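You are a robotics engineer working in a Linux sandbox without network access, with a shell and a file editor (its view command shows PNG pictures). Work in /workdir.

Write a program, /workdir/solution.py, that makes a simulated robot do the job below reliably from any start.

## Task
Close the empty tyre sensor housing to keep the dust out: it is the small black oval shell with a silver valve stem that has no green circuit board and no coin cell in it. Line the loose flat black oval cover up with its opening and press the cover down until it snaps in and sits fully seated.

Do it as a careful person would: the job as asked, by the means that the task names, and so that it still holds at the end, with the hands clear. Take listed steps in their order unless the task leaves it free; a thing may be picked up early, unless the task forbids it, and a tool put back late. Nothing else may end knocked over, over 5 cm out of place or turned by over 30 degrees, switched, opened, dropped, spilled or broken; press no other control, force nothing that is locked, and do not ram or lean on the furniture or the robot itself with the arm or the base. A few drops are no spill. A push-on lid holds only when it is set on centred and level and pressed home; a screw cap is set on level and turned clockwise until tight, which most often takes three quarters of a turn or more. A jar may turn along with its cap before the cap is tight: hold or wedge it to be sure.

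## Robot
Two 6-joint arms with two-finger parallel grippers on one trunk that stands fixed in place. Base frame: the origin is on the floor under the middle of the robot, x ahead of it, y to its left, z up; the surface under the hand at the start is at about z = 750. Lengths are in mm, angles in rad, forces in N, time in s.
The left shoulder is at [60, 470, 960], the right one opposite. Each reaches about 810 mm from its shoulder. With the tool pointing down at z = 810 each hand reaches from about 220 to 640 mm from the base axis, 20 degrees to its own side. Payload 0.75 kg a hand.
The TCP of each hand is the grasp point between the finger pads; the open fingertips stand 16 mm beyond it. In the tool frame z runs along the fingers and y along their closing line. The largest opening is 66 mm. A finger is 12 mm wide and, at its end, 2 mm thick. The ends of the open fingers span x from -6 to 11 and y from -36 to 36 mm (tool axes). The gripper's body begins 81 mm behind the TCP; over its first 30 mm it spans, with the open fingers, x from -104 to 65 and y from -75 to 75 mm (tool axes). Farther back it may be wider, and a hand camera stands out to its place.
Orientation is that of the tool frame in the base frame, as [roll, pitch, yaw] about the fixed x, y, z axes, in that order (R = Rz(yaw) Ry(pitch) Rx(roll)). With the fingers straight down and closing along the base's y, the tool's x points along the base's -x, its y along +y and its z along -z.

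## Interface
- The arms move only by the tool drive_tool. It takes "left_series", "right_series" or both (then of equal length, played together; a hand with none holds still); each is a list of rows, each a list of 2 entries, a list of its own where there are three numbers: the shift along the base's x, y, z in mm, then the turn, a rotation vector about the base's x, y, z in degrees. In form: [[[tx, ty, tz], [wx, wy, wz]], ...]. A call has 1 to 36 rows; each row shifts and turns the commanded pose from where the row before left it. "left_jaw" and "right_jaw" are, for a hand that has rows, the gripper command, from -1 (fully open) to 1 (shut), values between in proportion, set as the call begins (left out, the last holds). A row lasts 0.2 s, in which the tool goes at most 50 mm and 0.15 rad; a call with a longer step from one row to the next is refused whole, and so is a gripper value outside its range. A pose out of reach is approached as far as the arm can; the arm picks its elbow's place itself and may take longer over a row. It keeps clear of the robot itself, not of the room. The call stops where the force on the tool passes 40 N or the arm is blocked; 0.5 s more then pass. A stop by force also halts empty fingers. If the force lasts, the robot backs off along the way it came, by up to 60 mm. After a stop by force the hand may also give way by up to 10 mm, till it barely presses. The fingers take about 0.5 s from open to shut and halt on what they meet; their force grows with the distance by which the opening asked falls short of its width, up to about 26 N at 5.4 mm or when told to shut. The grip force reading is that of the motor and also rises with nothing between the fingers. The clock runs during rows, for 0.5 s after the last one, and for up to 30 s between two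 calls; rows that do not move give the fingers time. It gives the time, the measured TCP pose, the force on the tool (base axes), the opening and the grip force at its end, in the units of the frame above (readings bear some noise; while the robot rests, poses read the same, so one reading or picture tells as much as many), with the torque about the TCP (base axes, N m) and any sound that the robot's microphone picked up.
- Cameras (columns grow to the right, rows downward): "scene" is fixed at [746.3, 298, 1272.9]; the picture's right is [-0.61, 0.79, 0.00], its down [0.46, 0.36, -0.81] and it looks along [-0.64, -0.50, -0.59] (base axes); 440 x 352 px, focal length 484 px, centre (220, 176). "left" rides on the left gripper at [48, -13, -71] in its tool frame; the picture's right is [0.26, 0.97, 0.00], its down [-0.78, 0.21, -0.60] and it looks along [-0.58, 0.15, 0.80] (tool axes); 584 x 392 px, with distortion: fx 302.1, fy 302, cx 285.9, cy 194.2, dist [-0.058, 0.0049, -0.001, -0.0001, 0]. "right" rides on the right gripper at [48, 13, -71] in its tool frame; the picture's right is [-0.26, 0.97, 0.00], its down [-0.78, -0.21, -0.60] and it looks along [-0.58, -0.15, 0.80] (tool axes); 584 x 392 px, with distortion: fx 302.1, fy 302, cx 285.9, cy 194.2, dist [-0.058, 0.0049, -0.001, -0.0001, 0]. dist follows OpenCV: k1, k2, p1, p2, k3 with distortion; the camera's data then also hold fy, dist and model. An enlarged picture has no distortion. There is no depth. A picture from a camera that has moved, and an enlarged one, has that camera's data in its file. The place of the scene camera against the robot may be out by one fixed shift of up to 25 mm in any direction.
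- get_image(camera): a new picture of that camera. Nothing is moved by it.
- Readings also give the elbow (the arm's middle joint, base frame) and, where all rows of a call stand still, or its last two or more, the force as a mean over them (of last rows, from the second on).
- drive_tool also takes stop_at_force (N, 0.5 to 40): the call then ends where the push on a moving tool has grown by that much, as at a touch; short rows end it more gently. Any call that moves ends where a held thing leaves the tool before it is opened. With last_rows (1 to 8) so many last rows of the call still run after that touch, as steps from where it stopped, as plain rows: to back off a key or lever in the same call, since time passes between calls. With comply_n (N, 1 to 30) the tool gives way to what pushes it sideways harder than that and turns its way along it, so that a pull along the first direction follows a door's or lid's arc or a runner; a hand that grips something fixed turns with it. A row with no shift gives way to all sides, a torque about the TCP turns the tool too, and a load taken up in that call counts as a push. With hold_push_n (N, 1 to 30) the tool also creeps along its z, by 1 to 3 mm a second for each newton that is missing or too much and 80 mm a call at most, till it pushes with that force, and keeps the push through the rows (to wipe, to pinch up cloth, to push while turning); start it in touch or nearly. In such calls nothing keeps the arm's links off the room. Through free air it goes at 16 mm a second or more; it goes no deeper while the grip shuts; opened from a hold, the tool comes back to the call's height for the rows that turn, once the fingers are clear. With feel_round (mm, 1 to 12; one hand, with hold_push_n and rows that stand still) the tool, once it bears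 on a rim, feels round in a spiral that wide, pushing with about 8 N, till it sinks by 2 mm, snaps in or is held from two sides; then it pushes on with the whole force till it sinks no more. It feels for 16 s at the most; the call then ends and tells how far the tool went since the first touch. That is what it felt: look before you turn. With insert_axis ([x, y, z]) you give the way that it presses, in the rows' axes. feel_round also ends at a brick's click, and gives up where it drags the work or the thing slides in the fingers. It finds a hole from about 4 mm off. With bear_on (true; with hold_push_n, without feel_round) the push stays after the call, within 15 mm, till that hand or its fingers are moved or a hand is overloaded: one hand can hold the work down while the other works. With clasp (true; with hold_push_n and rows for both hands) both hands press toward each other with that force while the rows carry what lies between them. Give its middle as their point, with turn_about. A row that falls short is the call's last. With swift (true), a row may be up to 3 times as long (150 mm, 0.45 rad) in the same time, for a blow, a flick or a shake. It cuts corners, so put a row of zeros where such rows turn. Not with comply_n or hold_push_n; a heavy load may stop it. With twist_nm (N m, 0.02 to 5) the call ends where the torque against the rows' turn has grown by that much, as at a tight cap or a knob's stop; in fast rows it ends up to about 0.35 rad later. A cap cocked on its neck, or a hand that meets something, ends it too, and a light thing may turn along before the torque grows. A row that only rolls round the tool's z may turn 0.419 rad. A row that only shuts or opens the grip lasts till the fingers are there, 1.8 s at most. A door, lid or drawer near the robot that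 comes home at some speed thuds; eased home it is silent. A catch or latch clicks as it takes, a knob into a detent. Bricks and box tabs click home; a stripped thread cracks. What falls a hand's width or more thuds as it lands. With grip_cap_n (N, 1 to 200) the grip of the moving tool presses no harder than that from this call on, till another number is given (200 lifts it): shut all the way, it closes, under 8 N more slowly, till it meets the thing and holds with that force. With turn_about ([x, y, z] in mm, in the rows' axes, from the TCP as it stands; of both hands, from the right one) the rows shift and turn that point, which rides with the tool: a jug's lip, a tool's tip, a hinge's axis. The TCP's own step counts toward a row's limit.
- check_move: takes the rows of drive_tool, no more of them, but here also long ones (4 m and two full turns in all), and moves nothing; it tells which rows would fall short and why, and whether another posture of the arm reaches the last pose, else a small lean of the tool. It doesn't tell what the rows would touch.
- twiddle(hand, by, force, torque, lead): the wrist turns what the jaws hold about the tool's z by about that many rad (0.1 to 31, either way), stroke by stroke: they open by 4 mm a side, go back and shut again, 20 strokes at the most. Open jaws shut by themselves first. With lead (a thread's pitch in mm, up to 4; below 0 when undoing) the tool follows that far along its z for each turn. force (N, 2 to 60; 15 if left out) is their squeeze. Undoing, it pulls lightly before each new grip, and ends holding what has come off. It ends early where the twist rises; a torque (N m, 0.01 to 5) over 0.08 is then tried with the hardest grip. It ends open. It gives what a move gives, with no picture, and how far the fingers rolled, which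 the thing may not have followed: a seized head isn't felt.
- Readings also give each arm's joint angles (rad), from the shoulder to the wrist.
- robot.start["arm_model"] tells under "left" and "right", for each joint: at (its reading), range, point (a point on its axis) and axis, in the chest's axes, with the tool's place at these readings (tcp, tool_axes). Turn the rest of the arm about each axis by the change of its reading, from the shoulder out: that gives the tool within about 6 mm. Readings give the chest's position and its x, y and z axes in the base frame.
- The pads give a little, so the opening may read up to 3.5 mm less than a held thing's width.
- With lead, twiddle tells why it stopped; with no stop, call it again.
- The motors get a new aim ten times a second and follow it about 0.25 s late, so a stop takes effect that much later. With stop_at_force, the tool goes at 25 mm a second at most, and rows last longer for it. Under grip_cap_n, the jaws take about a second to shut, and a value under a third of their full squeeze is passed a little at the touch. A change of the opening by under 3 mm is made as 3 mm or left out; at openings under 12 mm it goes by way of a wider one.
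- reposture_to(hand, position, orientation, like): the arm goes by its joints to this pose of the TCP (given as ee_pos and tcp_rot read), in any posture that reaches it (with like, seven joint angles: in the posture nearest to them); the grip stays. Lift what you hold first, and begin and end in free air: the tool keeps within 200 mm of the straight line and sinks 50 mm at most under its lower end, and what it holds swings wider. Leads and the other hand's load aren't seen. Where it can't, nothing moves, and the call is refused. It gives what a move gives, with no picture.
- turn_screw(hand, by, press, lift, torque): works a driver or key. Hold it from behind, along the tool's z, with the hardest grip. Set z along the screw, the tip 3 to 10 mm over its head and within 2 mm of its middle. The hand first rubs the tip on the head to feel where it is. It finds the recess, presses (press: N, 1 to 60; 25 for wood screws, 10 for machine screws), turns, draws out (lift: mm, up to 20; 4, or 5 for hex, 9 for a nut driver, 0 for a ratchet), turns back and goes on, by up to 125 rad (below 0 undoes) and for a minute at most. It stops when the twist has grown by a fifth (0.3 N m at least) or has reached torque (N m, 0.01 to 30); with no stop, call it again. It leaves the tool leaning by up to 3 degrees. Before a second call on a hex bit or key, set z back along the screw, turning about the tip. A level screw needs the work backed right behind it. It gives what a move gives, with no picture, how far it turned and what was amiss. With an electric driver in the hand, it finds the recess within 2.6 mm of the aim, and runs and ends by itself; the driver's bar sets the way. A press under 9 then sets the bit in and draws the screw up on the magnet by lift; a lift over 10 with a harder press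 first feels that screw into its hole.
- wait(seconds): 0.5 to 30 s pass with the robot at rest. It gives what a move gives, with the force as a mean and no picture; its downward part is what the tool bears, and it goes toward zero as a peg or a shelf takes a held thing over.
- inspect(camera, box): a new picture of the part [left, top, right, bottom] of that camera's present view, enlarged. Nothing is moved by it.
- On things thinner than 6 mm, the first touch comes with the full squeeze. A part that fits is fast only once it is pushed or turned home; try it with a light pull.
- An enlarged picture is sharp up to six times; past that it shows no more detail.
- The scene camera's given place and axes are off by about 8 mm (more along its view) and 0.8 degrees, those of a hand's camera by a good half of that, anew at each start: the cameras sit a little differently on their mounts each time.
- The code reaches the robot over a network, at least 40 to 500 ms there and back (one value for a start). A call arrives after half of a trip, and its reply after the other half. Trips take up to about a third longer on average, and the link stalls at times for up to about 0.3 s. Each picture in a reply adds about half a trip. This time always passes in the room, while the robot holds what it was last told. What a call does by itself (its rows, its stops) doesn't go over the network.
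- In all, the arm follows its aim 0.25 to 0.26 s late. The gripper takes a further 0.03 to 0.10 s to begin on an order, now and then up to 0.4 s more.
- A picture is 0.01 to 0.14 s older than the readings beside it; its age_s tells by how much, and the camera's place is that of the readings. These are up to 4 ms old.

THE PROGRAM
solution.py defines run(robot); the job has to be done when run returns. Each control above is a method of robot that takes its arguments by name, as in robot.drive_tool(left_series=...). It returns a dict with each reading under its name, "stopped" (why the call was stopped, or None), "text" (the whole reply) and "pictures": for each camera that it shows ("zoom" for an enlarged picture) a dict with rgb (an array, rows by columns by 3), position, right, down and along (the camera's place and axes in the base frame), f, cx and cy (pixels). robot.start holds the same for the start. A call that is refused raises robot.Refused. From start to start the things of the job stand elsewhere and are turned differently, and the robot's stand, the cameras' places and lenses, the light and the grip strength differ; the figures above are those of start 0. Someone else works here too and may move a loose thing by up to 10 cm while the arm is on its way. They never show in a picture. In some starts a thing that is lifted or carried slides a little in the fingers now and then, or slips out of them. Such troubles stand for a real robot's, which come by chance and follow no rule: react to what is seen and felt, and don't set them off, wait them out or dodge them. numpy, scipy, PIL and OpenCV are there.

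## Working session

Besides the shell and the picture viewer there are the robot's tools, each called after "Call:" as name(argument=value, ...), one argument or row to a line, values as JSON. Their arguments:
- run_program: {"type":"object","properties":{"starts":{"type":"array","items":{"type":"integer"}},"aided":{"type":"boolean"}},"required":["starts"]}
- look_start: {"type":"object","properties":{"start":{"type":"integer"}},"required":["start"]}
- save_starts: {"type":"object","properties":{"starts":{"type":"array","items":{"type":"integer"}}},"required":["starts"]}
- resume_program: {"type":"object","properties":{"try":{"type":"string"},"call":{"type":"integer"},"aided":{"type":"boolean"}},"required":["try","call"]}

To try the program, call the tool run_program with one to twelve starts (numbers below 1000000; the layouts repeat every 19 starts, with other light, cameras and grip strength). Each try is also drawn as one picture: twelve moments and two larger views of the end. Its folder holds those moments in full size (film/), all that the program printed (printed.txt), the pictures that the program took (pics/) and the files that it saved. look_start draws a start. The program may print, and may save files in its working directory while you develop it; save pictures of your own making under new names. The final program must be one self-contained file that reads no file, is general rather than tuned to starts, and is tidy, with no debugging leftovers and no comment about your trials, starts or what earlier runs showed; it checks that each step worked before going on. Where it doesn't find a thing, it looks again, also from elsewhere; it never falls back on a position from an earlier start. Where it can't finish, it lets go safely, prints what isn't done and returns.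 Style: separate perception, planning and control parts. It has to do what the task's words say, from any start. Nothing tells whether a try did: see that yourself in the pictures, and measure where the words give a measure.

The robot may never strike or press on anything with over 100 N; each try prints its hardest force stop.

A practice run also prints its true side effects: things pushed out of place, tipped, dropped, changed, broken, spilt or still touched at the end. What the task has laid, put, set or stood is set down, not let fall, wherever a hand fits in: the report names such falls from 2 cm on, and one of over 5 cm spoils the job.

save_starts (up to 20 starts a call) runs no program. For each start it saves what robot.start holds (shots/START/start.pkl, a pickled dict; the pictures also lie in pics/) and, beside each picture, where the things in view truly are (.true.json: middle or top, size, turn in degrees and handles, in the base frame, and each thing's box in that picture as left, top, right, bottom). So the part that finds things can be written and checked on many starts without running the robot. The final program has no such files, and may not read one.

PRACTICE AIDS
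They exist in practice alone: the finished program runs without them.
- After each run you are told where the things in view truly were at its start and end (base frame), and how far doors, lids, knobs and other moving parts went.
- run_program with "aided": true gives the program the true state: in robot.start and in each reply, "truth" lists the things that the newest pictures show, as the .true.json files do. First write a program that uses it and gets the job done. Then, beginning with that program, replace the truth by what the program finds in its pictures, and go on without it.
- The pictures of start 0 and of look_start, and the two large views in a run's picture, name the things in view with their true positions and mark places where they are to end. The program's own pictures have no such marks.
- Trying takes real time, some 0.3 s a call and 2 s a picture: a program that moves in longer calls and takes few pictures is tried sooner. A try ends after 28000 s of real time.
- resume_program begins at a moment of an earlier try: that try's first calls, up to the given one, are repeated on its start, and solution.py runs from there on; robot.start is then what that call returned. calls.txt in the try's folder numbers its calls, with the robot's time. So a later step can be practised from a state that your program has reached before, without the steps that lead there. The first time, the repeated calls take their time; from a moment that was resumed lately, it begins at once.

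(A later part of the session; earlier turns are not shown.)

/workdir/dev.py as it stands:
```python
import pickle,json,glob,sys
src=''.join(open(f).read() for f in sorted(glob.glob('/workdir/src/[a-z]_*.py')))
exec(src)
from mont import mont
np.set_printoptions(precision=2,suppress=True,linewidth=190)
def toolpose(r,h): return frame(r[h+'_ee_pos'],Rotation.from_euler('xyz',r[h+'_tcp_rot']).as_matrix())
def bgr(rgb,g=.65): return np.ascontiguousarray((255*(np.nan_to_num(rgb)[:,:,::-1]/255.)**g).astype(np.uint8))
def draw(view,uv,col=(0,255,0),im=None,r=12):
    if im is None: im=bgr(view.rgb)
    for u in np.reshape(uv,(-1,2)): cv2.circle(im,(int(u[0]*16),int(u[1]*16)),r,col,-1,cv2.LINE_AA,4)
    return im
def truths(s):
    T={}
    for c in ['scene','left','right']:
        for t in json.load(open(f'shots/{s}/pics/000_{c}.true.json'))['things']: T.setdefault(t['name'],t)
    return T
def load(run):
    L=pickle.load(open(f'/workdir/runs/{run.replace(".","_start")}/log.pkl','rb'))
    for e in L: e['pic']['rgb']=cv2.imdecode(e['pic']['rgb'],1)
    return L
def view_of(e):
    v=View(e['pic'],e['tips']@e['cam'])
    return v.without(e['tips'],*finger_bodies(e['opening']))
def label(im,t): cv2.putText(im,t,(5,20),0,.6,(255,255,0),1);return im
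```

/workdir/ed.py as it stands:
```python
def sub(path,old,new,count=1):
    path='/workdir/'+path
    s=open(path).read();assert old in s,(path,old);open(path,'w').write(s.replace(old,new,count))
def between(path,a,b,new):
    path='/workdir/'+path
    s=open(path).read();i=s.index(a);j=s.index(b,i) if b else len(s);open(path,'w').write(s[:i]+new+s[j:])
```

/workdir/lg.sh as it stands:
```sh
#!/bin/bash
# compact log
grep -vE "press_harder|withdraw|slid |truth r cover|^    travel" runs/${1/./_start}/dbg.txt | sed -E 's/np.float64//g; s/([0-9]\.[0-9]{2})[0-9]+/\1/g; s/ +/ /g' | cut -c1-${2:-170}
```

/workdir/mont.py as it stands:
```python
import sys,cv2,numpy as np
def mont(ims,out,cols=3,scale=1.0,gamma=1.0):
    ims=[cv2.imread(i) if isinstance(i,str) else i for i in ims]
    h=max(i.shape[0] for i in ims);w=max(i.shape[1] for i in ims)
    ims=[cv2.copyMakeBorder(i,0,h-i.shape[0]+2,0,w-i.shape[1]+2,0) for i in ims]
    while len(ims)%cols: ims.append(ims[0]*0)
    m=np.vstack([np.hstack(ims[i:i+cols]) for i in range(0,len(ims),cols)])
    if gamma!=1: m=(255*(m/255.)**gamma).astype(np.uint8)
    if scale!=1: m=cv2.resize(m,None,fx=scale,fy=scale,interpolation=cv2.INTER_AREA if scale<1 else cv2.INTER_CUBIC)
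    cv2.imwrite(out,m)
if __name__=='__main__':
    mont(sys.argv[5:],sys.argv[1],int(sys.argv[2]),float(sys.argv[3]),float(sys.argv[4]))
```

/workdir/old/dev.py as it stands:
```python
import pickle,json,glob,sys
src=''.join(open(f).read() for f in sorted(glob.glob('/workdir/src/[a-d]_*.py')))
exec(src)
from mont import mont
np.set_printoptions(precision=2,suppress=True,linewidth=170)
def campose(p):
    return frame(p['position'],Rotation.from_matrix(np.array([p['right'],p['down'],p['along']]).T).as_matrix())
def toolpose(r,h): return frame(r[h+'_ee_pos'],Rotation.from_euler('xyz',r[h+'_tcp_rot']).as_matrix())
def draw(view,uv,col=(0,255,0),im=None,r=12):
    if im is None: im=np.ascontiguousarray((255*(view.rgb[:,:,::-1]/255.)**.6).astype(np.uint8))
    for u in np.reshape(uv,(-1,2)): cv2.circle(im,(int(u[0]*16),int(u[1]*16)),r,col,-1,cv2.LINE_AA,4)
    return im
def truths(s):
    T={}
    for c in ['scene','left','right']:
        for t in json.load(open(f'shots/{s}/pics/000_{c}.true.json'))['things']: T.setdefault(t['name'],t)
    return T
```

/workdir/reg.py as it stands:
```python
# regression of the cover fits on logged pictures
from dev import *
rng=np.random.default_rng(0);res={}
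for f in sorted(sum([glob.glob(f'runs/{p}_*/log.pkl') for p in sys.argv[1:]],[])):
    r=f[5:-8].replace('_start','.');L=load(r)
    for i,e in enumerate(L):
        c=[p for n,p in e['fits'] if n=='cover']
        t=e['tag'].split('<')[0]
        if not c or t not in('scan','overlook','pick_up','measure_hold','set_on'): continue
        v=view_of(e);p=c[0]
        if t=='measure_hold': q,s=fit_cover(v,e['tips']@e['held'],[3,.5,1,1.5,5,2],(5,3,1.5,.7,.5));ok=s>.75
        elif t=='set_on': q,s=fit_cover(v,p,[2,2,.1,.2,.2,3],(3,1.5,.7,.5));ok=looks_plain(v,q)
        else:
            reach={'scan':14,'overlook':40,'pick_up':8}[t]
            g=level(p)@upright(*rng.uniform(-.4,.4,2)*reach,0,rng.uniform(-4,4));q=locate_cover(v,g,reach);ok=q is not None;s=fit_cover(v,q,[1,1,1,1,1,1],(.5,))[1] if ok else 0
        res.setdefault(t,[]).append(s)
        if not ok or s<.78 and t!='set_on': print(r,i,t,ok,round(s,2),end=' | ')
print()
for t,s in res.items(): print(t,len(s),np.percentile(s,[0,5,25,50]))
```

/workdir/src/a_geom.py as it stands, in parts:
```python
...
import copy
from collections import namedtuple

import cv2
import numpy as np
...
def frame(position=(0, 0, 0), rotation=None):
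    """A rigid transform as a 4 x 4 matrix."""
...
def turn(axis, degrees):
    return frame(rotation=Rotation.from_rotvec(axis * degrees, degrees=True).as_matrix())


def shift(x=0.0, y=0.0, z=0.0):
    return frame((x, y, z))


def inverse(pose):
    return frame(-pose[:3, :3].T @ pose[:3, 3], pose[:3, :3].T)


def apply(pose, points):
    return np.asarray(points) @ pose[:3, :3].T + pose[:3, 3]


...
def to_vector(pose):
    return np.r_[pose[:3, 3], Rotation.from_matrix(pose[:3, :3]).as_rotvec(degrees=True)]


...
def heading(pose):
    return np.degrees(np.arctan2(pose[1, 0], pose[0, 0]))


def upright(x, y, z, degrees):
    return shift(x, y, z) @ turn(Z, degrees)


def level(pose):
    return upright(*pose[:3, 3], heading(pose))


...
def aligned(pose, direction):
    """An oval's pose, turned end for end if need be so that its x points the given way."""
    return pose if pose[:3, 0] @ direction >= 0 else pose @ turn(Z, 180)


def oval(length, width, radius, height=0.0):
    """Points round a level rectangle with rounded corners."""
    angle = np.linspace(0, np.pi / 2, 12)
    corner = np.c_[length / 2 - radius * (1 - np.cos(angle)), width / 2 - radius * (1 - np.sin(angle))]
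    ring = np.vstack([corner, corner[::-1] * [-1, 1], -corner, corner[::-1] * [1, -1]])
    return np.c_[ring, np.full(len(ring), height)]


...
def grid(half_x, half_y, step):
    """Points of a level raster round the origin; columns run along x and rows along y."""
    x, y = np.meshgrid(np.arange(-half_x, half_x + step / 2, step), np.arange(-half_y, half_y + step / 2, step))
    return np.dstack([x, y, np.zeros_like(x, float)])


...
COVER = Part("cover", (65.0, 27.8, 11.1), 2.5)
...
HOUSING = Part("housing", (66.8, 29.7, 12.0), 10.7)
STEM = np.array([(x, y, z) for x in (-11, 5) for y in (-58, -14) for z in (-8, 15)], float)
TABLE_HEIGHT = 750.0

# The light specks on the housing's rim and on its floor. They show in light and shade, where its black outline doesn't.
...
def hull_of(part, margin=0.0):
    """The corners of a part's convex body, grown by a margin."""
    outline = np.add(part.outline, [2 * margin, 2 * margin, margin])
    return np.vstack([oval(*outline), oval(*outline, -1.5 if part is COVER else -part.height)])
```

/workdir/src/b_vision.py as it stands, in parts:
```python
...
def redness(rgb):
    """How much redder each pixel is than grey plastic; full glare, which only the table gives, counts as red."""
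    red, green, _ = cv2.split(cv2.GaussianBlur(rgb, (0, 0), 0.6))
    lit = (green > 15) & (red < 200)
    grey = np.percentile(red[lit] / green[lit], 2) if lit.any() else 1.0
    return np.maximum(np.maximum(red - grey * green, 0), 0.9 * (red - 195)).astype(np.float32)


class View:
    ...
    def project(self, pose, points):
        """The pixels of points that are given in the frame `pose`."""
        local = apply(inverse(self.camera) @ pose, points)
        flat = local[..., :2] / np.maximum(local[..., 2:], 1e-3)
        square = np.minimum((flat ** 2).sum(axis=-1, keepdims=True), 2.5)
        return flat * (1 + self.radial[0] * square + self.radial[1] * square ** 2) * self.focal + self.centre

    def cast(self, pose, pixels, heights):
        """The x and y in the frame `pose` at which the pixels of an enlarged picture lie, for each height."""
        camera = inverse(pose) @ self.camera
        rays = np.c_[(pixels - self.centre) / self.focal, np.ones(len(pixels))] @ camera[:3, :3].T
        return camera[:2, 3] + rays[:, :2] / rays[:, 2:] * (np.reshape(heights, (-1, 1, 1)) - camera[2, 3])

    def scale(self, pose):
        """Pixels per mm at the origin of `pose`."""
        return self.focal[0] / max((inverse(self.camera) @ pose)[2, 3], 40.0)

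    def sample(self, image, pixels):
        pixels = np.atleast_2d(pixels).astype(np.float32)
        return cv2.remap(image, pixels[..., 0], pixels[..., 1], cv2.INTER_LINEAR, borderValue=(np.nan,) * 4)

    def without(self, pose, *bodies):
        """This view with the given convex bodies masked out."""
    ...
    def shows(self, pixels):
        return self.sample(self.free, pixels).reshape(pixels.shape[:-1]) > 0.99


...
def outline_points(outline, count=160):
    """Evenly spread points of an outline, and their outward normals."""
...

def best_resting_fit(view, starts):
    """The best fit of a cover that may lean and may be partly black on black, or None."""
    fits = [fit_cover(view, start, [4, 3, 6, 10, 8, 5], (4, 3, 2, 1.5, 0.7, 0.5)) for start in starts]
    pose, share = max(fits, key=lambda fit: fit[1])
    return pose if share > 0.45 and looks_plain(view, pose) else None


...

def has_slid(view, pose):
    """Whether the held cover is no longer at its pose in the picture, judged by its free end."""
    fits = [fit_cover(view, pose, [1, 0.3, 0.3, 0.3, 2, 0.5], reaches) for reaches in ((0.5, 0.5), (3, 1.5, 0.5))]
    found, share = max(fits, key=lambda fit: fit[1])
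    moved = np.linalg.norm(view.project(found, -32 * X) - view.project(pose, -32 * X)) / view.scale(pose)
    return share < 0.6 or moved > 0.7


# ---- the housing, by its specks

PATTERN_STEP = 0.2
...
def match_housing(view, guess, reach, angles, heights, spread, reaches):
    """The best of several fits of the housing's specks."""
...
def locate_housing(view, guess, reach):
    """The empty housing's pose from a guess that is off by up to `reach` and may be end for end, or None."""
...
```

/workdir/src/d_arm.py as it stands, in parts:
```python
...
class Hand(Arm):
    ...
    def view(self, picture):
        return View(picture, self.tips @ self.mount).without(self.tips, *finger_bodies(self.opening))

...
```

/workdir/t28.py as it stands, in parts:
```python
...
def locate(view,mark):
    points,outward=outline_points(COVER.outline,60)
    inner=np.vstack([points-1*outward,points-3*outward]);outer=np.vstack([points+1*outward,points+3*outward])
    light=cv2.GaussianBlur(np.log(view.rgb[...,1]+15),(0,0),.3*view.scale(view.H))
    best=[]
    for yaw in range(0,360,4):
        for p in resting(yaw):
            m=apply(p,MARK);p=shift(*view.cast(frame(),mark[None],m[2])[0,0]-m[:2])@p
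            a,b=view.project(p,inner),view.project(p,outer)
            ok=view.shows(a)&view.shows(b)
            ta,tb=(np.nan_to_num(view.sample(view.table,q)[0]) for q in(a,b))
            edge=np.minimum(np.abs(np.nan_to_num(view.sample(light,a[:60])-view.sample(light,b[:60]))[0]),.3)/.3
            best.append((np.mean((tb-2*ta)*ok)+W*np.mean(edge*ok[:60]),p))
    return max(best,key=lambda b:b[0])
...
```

View /workdir/v/a.png

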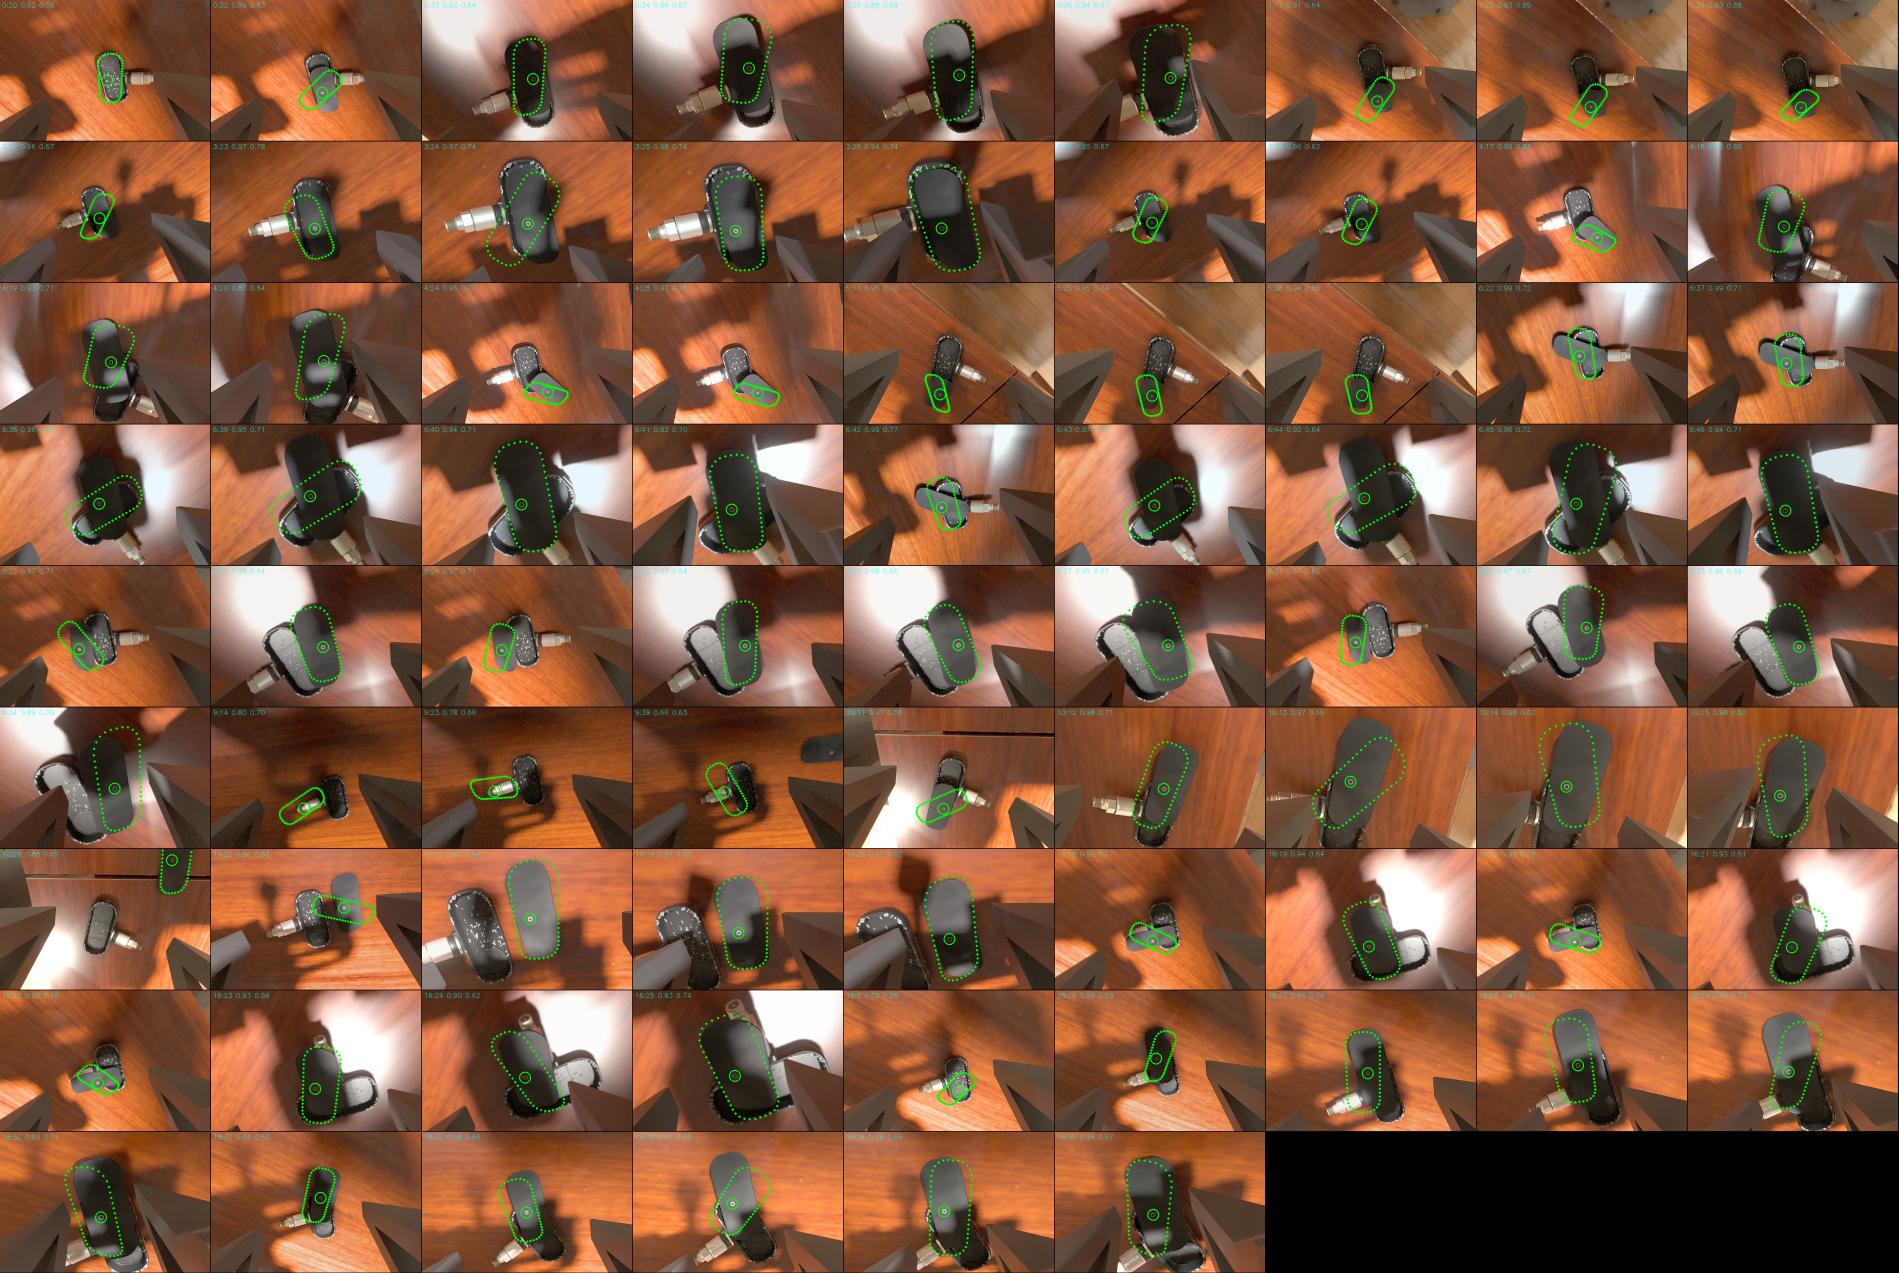

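```bash
cd /workdir && sed -i 's/view.sample(view.table,q)\[0\])/view.sample(view.table,q).ravel())/; s/view.sample(light,b\[:60\]))\[0\])/view.sample(light,b[:60])).ravel())/' t28.py && python3 t28.py | cut -c1-130 | awk 'NR%3==0'; ./lg.sh 044.3 150 | sed -n '/DROPPED/,$p' | head -22
```

```text
0 33 0.92 0.64 1.03 [ 410. -131.  763.] 68 [ 0. 20.] true [413.0, -129.0, 762.0] -113.0 2 0.5
0 36 0.94 0.67 0.99 [ 413. -130.  763.] 64 [0. 0.] true [414.0, -128.0, 762.0] -113.0 2 0.5
1 31 0.93 0.68 0.64 [322. -94. 759.] 52 [-0. 20.] true [320.0, -82.0, 761.0] -126.0 19 0.5
3 24 0.97 0.74 0.76 [383. -98. 763.] -28 [0. 0.] true [390.0, -97.0, 761.0] 160.0 20 0.5
3 27 0.95 0.67 0.72 [ 375. -105.  762.] -24 [-25.   0.] true [393.0, -105.0, 761.0] 160.0 20 0.5
4 18 0.93 0.66 0.97 [347. -68. 755.] 100 [ 0. 12.] true [353.0, -62.0, 762.0] -74.0 21 0.5
4 24 0.96 0.77 0.88 [355. -65. 767.] 96 [ 0. 20.] true [351.0, -55.0, 760.0] -74.0 17 0.5
5 25 0.95 0.74 1.02 [384.  22. 755.] -160 [  0. -12.] true [378.0, 21.0, 759.0] 22.0 13 0.5
6 37 0.99 0.71 0.72 [393. -53. 759.] 144 [0. 0.] true [393.0, -42.0, 763.0] -28.0 11 0.5
6 40 0.94 0.71 0.85 [397. -51. 763.] 152 [ -0. -12.] true [393.0, -42.0, 763.0] -28.0 11 0.5
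6 43 0.97 0.76 0.88 [398. -52. 763.] 152 [ -0. -12.] true [395.0, -41.0, 763.0] -28.0 10 0.5
6 46 0.94 0.71 0.70 [401. -48. 763.] 152 [ -0. -12.] true [397.0, -39.0, 763.0] -28.0 10 0.4
8 24 0.97 0.71 0.63 [ 391. -176.  754.] 48 [25. -0.] true [380.0, -179.0, 758.0] -136.0 23 0.4
8 27 0.95 0.67 0.86 [ 384. -173.  762.] 48 [25. -0.] true [380.0, -179.0, 758.0] -136.0 23 0.4
8 33 0.96 0.69 0.91 [ 385. -176.  756.] 48 [0. 0.] true [382.0, -180.0, 758.0] -132.0 22 0.4
9 23 0.78 0.66 -0.36 [ 383. -141.  762.] -80 [-25.   0.] true [397.0, 163.0, 751.0] -90.0 0 0.4
10 12 0.98 0.71 0.96 [296.  -2. 763.] 80 [0. 0.] true [307.0, 8.0, 762.0] -104.0 0 0.4
10 15 0.98 0.60 0.99 [299.   3. 763.] 80 [ -0. -12.] true [307.0, 7.0, 762.0] -104.0 0 0.4
14 23 0.97 0.64 1.28 [407. -71. 748.] 8 [0. 0.] true [404.0, -66.0, 751.0] -166.0 0 0.4
16 18 0.95 0.77 0.57 [ 374. -151.  759.] 140 [ 0. 12.] true [374.0, -147.0, 768.0] -42.0 23 0.4
16 21 0.93 0.61 0.69 [ 371. -147.  763.] 136 [-0. 12.] true [374.0, -147.0, 768.0] -42.0 23 0.4
16 24 0.90 0.62 0.73 [ 373. -149.  767.] 136 [ 0. 20.] true [374.0, -147.0, 768.0] -42.0 23 0.6
18 26 0.94 0.63 1.03 [ 366. -153.  763.] 32 [  0. -12.] true [366.0, -161.0, 764.0] -147.0 9 0.6
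18 29 0.90 0.73 0.96 [ 365. -156.  763.] 32 [  0. -20.] true [366.0, -161.0, 764.0] -147.0 9 0.5
18 32 0.98 0.66 1.01 [ 361. -146.  759.] 16 [  0. -20.] true [361.0, -153.0, 762.0] -164.0 0 0.6
18 35 0.94 0.67 0.99 [ 359. -149.  763.] 16 [  0. -12.] true [362.0, -153.0, 762.0] -164.0 0 0.5
SETBACK DROPPED
[22] c82 r clear_housing cove [0.23, 0.0, 0.28, 0.53] rel [ -37.16 7.88 -97.84 -0.84 -28.54 -169.67] abs [376.9 -99.8 761.9] -29.6 [19.2 -2. ]
[22] c82 r clear_housing hous 18/19 rel [ -31.54 12.34 -102.58 8.26 -1.46 -179.06] abs [369.7 -99.9 757.1] -36.6 [1.2 5.2]
[23] c84 r clear_housing cove [0.76, 0.75] rel [-22.75 -3.16 -86.08 -17.46 3.19 0.57] abs [379.6 -99.3 759.9] 150.2 [-17.1 2.8]
[24] c86 r come_down<take_off cove [0.44, 0.78] rel [ -2.04 -2.45 -61.45 -17.3 3.27 0.22] abs [383.3 -98.1 761.3] 150.0 [-17.4 3.3]
[25] c88 r come_down<take_off cove [0.84, 0.84] rel [ -2.38 -0.86 -34.45 -17.48 3.15 0.14] abs [385.5 -99.1 762.1] 149.5 [-17.8 3. ]
 grip 0 -> 0.0 [ 0.12 -1.2 -1.82]
 settle 95 [ 0.11 -0.85 -0.22 -0.31 0.45 -0.24]
 truth housing [377.0, -115.0, 763.0] 152.0 0 [750.0, 776.0]
 touch moved [ 1.25 1.93 -7.52 0.48 -0.54 0.01] z 763.14 [1.92, 1.31, 7.88]
[26] c102 r take_off<clear_hou cove [0.72, 0.73] rel [-18.24 2.94 -24.69 -19.05 4.64 0.92] abs [ 385.4 -101.5 759.1] 149.9 [-19.4 4.5]
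 settle 107 [ 0.25 0.14 -0.63 -0.28 0.49 0.05]
 truth housing [377.0, -116.0, 763.0] 152.0 0 [750.0, 776.0]
 truth housing [378.0, -116.0, 763.0] 153.0 0 [750.0, 776.0]
 settle 112 [ 0.8 -0.15 0.16 -0.29 0.37 -0.06]
 truth housing [377.0, -126.0, 763.0] 155.0 0 [750.0, 775.0]
 grip 0 -> 5.4 [ 0.38 -0.73 0.4 ]
 truth housing [378.0, -128.0, 763.0] 154.0 0 [750.0, 776.0]
 grip 0 -> 0.0 [0.59 0.42 1.98]
 truth housing [379.0, -124.0, 763.0] 152.0 0 [750.0, 776.0]
 grip 36 -> 35.8 [-0.35 0.14 -0.18]
SETBACK the fingers missed the cover
```

View /workdir/v/a.png

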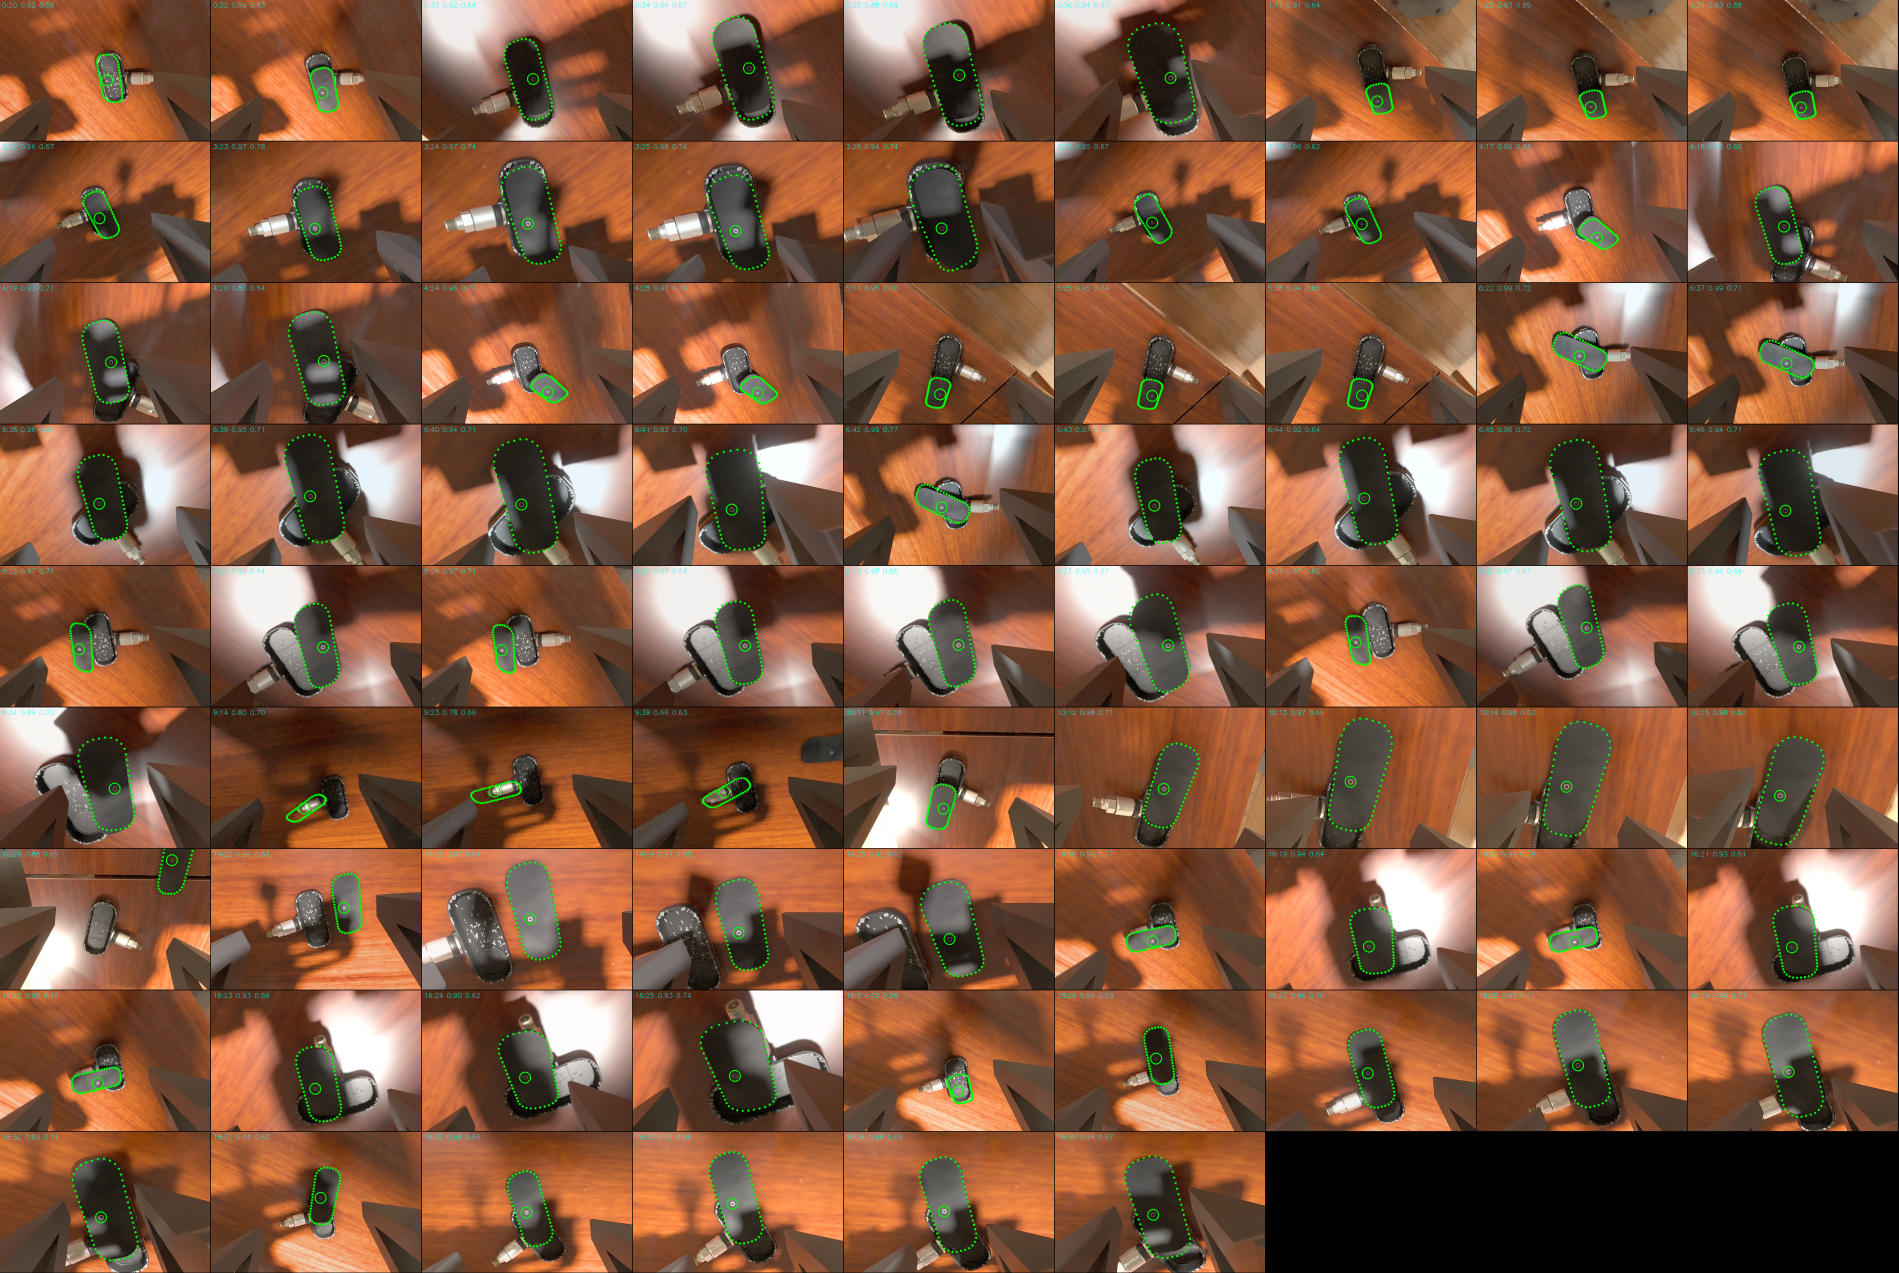

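```bash
cd /workdir && cat ed.py && cat > e1.py <<'E'
from ed import *
sub('src/a_geom.py','''TABLE_HEIGHT = 750.0
''','''MARK = np.array([0.6, -4.0, 0.0])    # the small light ring on the cover
TABLE_HEIGHT = 750.0
''')
between('src/b_vision.py','def best_resting_fit','def has_slid','')
sub('src/b_vision.py','''# ---- the housing, by its specks
''','''# ---- a cover that may lean on the housing, black on black, by its mark

def find_mark(view, plane, reach):
    """The pixel that looks most like the cover's mark within `reach` of a plane's origin, and how much so."""
    pixels = view.project(plane, grid(reach + 5, reach + 5, 0.25))
    light = np.log(cv2.GaussianBlur(np.nan_to_num(view.sample(view.rgb, pixels))[..., 1], (0, 0), 1) + 15)
    light = cv2.morphologyEx(light, cv2.MORPH_TOPHAT, np.ones((15, 15)))
    ring = np.exp(-((np.linalg.norm(grid(5, 5, 0.25), axis=-1) - 1.25) / 0.7) ** 2).astype(np.float32)
    pixels = pixels[20:-20, 20:-20]
    grey = view.sample(cv2.blur(view.free * (1 - view.table), (15, 15)), pixels) > 0.2
    scores = cv2.matchTemplate(light, ring, cv2.TM_CCOEFF_NORMED) * grey
    return pixels[np.unravel_index(scores.argmax(), scores.shape)], scores.max()


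def resting_poses(view, mark):
    """The poses that put the cover's mark at a pixel while it lies on the table or the housing, or leans between them."""
    leans = [turn(Y, pitch) for pitch in (-20, -12, 0, 12, 20)] + [turn(X, roll) for roll in (-24, 24)]
    rests = [shift(z=-apply(lean, oval(*COVER.outline))[:, 2].min()) @ lean for lean in leans] + [shift(z=HOUSING.height)]
    for rest, angle, error in product(rests, range(0, 360, 3), (-3, 3)):
        pose = upright(0, 0, TABLE_HEIGHT + COVER.height + error, angle) @ rest
        place = apply(pose, MARK)
        yield shift(*view.cast(frame(), mark[None], place[2])[0, 0] - place[:2]) @ pose


def locate_resting_cover(view, guess, reach):
    """The rough pose of a cover within `reach` of a guess, however it rests, or None."""
    mark, likeness = find_mark(view, level(guess), reach + 5)
    points, outward = outline_points(COVER.outline, 60)
    rings = points + np.reshape([-3, -1, 1, 3], (4, 1, 1)) * outward
    light = cv2.GaussianBlur(np.log(view.rgb[..., 1] + 15), (0, 0), 0.3 * view.scale(guess))

    def score(pose):
        pixels = view.project(pose, rings)
        table, brightness = (np.nan_to_num(view.sample(image, pixels)) for image in (view.table, light))
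        edge = np.minimum(np.abs(brightness[2] - brightness[1]) / 0.3, 1)
        return np.mean(([-2, -2, 1, 1] @ table + edge) * view.shows(pixels).all(axis=0)) / 2 + pose[2, 2]

    pose = max(resting_poses(view, mark), key=score)
    return pose if likeness > 0.75 and score(pose) > 1.3 else None


# ---- the housing, by its specks
''')
sub('src/a_geom.py','from collections import namedtuple\n','from collections import namedtuple\nfrom itertools import product\n')
sub('src/b_vision.py','0.9 * (red - 195)','2 * (red - 195)')
E
python3 e1.py && cat > t29.py <<'E'
from dev import *
import time
for r in (0,1,3,4,5,6,8,9,10,14,16,18):
    L=load(f'044.{r}');print(r,end=': ')
    for i,e in enumerate(L):
        if not e['tag'].startswith(('clear_housing','come_down<take_off','come_down<clear','take_off')): continue
        v=view_of(e);H=e['poses']['housing'];p=locate_resting_cover(v,H,75)
        c={t['name']:t for t in e['truth']}['sensor cover']
        if p is None: print(i,'none',end=' | ')
        else: print(i,(p[:3,3]-c['centre']).round().astype(int),round((heading(p)-c['yaw']+90)%180-90),round(np.degrees(np.arccos(p[2,2])))-c['tilt'],end=' | ')
    print()
E
python3 t29.py; python3 reg.py 039 040 041 044
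```

```text
def sub(path,old,new,count=1):
    path='/workdir/'+path
    s=open(path).read();assert old in s,(path,old);open(path,'w').write(s.replace(old,new,count))
def between(path,a,b,new):
    path='/workdir/'+path
    s=open(path).read();i=s.index(a);j=s.index(b,i) if b else len(s);open(path,'w').write(s[:i]+new+s[j:])
0: 20 none | 32 [ 0  1 -2] -1 -2 | 33 [-3 -2  0] -1 10 | 34 [-2 -2  0] -1 10 | 35 [-1 -2  0] -1 10 | 36 [-2 -4 -2] -4 -2 | 
1: 17 [  1 -13   0] 0 1 | 22 [  1 -13   0] 0 1 | 31 [  1 -13   0] 0 1 | 
3: 22 [-15  -3  -6] -7 -20 | 23 [-9 -4 -6] -10 -20 | 24 [-6 -2 -1] -10 -20 | 25 [-4 -3 -1] -10 -20 | 26 [-5 -4 -1] -10 -21 | 27 [-18   1   5] -7 -20 | 78 [-15  -5  -6] -7 -20 | 
4: 17 [ 4 -3 -1] -7 -1 | 18 [-6 -5 -6] -7 -9 | 19 [-4 -5 -2] -7 -21 | 20 [-3 -5 -1] -4 -1 | 24 [  4 -10   7] -10 3 | 28 [ 5 -9  7] -10 3 | 
5: 11 [ 5  0 -3] -1 -1 | 25 [ 5  0 -3] -1 -1 | 38 [ 5  0 -3] -1 -1 | 
6: 039.1 16 measure_hold False 0.0 | 039.9 2 scan True 0.76 | 
scan 61 [0.76 0.86 0.92 0.98]
overlook 67 [0.92 0.96 0.99 1.  ]
pick_up 266 [0.86 0.93 0.97 0.99]
measure_hold 87 [0.   0.87 0.96 0.98]
set_on 6 [0.78 0.78 0.8  0.82]/workdir/t29.py:10: RuntimeWarning: invalid value encountered in arccos
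  else: print(i,(p[:3,3]-c['centre']).round().astype(int),round((heading(p)-c['yaw']+90)%180-90),round(np.degrees(np.arccos(p[2,2])))-c['tilt'],end=' | ')
Traceback (most recent call last):
  File "/workdir/t29.py", line 10, in <module>
    else: print(i,(p[:3,3]-c['centre']).round().astype(int),round((heading(p)-c['yaw']+90)%180-90),round(np.degrees(np.arccos(p[2,2])))-c['tilt'],end=' | ')
                                                                                                   ~~~~~^^^^^^^^^^^^^^^^^^^^^^^^^^^^^^^
ValueError: cannot convert float NaN to integer
```

```bash
cd /workdir && cat > t29.py <<'E'
from dev import *
import time
for r in (0,1,3,4,5,6,8,9,10,14,16,18):
    L=load(f'044.{r}');print(r,end=': ')
    for i,e in enumerate(L):
        if not e['tag'].startswith(('clear_housing','come_down<take_off','come_down<clear','take_off')): continue
        v=view_of(e);H=e['poses']['housing'];p=locate_resting_cover(v,H,75)
        T={t['name']:t for t in e['truth']};c=T['sensor cover'];h=T['empty sensor housing']
        if p is None: print(i,'none',end=' | ');continue
        Hh=locate_housing(v.without(p,hull_of(COVER,1)),H,30)
        if Hh is None: print(i,'noH',end=' | ');continue
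        Ht=upright(*h['centre'][:2],760.7,h['yaw'])
        Ht=min([Ht@turn(Z,a)@shift(y=19) for a in (0,180)],key=lambda q:abs((heading(q)-heading(Hh)+180)%360-180))
        a=to_vector(inverse(Hh)@aligned(p,Hh[:3,0]));b=to_vector(inverse(Ht)@aligned(upright(*c['centre'],c['yaw']),Ht[:3,0]))
        print(i,(a-b)[[0,1,2,5]].round().astype(int),end=' | ')
    print()
E
python3 t29.py; cp src/b_vision.py /tmp/b.py; sed -i 's| / 2 + pose\[2, 2\]$| / 2|; s/score(pose) > 1.3/score(pose) > 0.35/' src/b_vision.py; python3 t29.py
```

```text
0: 20 none | 32 noH | 33 noH | 34 noH | 35 noH | 36 noH | 
1: 17 [ 1 -1  5  1] | 22 [ 1 -1  5  1] | 31 [ 1 -1  5  1] | 
3: 22 noH | 23 noH | 24 noH | 25 noH | 26 noH | 27 noH | 78 noH | 
4: 17 [ 3  0 -1 -1] | 18 [-2 -1 -7 -1] | 19 [ 0 -1 -2 -1] | 20 noH | 24 [-3  2  7 -4] | 28 [-3  2  7 -4] | 
5: 11 [-4 -1 -3  1] | 25 [-4  0 -3  1] | 38 [-4  0 -3  1] | 
6: 22 noH | 37 noH | 38 [ 1  1  6 -2] | 39 noH | 40 noH | 41 noH | 42 noH | 43 [ 1  1  7 -1] | 44 noH | 45 noH | 46 noH | 
8: 22 [-2  1 -3  2] | 23 [-2  1  6 -1] | 24 [-3  1 -3  2] | 25 [-2  1  6 -1] | 26 [ 0  0  1 -1] | 27 [ 0 -1  0 -1] | 31 [-4  1 -8 -1] | 32 [-2  1  5  0] | 33 [ 0  0  0 -1] | 34 [-1  0  0 -1] | 
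9: 14 none | 23 none | 39 none | 
10: 11 [-2  0 -1  1] | 12 noH | 13 noH | 14 noH | 15 noH | 26 [0 0 1 2] | 
14: 22 [ 1  0  2 -1] | 23 [ 1  0  1 -1] | 24 [ 1 -1  1 -1] | 25 [ 1  0  1 -1] | 
16: 18 [ 6 -2 -9 11] | 19 [ 1  3 -4 -2] | 20 [ 6 -2 -9 11] | 21 noH | 22 [ 6 -2 -9  1] | 23 [  3   7 -17   5] | 24 noH | 25 [ 1  3 -5  1] | 
18: 8 none | 26 noH | 27 noH | 28 noH | 29 noH | 30 noH | 31 noH | 32 noH | 33 noH | 34 noH | 35 noH | 
0: 20 none | 32 noH | 33 noH | 34 noH | 35 noH | 36 noH | 
1: 17 [ 1 -1  5  1] | 22 [ 1 -1  5  1] | 31 [ 1 -1  5  1] | 
3: 22 noH | 23 noH | 24 noH | 25 noH | 26 noH | 27 noH | 78 noH | 
4: 17 [ 3  0 -1 -1] | 18 [-2 -1 -7 -1] | 19 [ 0  0 -1  2] | 20 noH | 24 [-3  2  7 -4] | 28 [-3  2  7 -4] | 
5: 11 [-4 -1 -3  1] | 25 [-4  0 -3  1] | 38 [-4  0 -3  1] | 
6: 22 noH | 37 noH | 38 [ 0  0  2 -2] | 39 noH | 40 noH | 41 noH | 42 noH | 43 noH | 44 noH | 45 noH | 46 noH | 
8: 22 [-2  1 -3  2] | 23 [-2  1  6 -1] | 24 [-3  1 -3  2] | 25 [-2  1  7 -1] | 26 [-2  1  6 -1] | 27 [-2  1  6  2] | 31 [-2  1 -2  2] | 32 [-2  1  6  0] | 33 [-2  1  6 -1] | 34 [-2  1  6  2] | 
9: 14 none | 23 none | 39 none | 
10: 11 [-2  0 -1  1] | 12 noH | 13 noH | 14 noH | 15 noH | 26 [0 0 1 2] | 
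14: 22 [ 1  0  2 -1] | 23 [ 1  0  1 -1] | 24 [ 1 -1  1 -1] | 25 [ 1  0  1 -1] | 
16: 18 [ 5 -1 -8  1] | 19 [ 1  3 -4 -2] | 20 [ 5 -1 -8  1] | 21 noH | 22 [ 6 -2 -9  1] | 23 [  3   7 -17   5] | 24 noH | 25 [ 0  1  0 -2] | 
18: 8 none | 26 noH | 27 noH | 28 noH | 29 noH | 30 noH | 31 noH | 32 noH | 33 noH | 34 noH | 35 noH | 
```

```bash
cd /workdir && cat > t30.py <<'E'
from dev import *
import time
for r in (0,3,6,10,18):
    L=load(f'044.{r}');print(r,end=': ')
    for i,e in enumerate(L):
        if not e['tag'].startswith(('clear_housing','come_down<take_off','come_down<clear','take_off')): continue
        v=view_of(e);H=e['poses']['housing'];p=locate_resting_cover(v,H,75)
        T={t['name']:t for t in e['truth']};c=T['sensor cover'];h=T['empty sensor housing']
        if p is None: continue
        Hh,m,vis=match_housing(v.without(p,hull_of(COVER,.5)),H,25,range(-15,16,3),(-7,0,7),np.array([3,3,5,3,3,3]),(1.2,1.2,.9,.9,.6,.5,.5))
        Ht=upright(*h['centre'][:2],760.7,h['yaw'])
        Ht=min([Ht@turn(Z,a)@shift(y=19) for a in (0,180)],key=lambda q:abs((heading(q)-heading(Hh)+180)%360-180))
        b=to_vector(inverse(Ht)@aligned(upright(*c['centre'],c['yaw']),Ht[:3,0]))
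        f=lambda Hh:(to_vector(inverse(Hh)@aligned(p,Hh[:3,0]))-b)[[0,1,5]].round().astype(int)
        print(i,f'{m.sum()}/{vis.sum()}',f(Hh),f(H),end=' | ')
    print()
E
python3 t30.py
```

```text
0: 32 18/24 [-1  0  1] [-3 -2  1] | 33 15/23 [-1  0  1] [ 0 -4  1] | 34 11/23 [0 0 1] [ 0 -2  1] | 35 13/28 [ 3  2 -2] [ 0 -1  1] | 36 18/25 [ 0  0 -1] [ 0 -1 -2] | 
3: 22 7/17 [ 1 -1  3] [-12 -12   3] | 23 17/17 [ 2 -1 -1] [-7 -8  0] | 24 15/16 [ 1 -1 -1] [-7 -5  0] | 25 17/17 [ 1 -1 -1] [-4 -5  0] | 26 12/12 [0 1 0] [-4 -5  0] | 27 10/16 [-3 -1  5] [ -9 -16   5] | 78 8/18 [ 2 -2  3] [ -5 -18   3] | 
6: 22 21/27 [  3  -1 -11] [  7  -7 -11] | 37 18/27 [  0  -1 -11] [ -3   0 -11] | 38 27/36 [ 0  0 -2] [-3  3 -2] | 39 29/36 [ 0  0 -2] [-4  5 -2] | 40 23/30 [ 0  0 -2] [-6  5 -2] | 41 11/16 [ 2 -1 -2] [-5  4 -1] | 42 22/31 [  0  -1 -11] [ -3   0 -11] | 43 27/33 [ 0  0 -1] [-3  3 -2] | 44 28/32 [ 0  0 -2] [-5  4 -2] | 45 20/28 [ 0  0 -2] [-6  4 -2] | 46 13/14 [ 1  0 -2] [-7  5 -1] | 
10: 11 36/45 [-2  0  1] [-7 -4  1] | 12 21/26 [ 2  0 -1] [-6  7 -2] | 13 10/10 [-1  0 -2] [-5  3 -2] | 14 10/30 [-11   8 -11] [-3  3 -2] | 15 8/31 [-23   4  11] [-3  3 -2] | 26 67/87 [0 0 2] [-8  1  2] | 
18: 26 19/29 [ 1 -1  0] [4 0 0] | 27 24/31 [ 1 -1  0] [4 0 0] | 28 24/31 [ 0 -1  1] [3 0 0] | 29 16/28 [ 0 -1  1] [ 2 -1  0] | 30 12/17 [-2  0  3] [-1 -2  2] | 31 23/32 [ 2  0 -1] [ 8  2 -5] | 32 28/32 [ 2 -1  2] [ 6  2 -2] | 33 28/34 [ 2  0 -1] [ 5  2 -5] | 34 20/32 [1 0 2] [ 5  2 -2] | 35 8/44 [14 12 14] [ 3  1 -2] | 
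```

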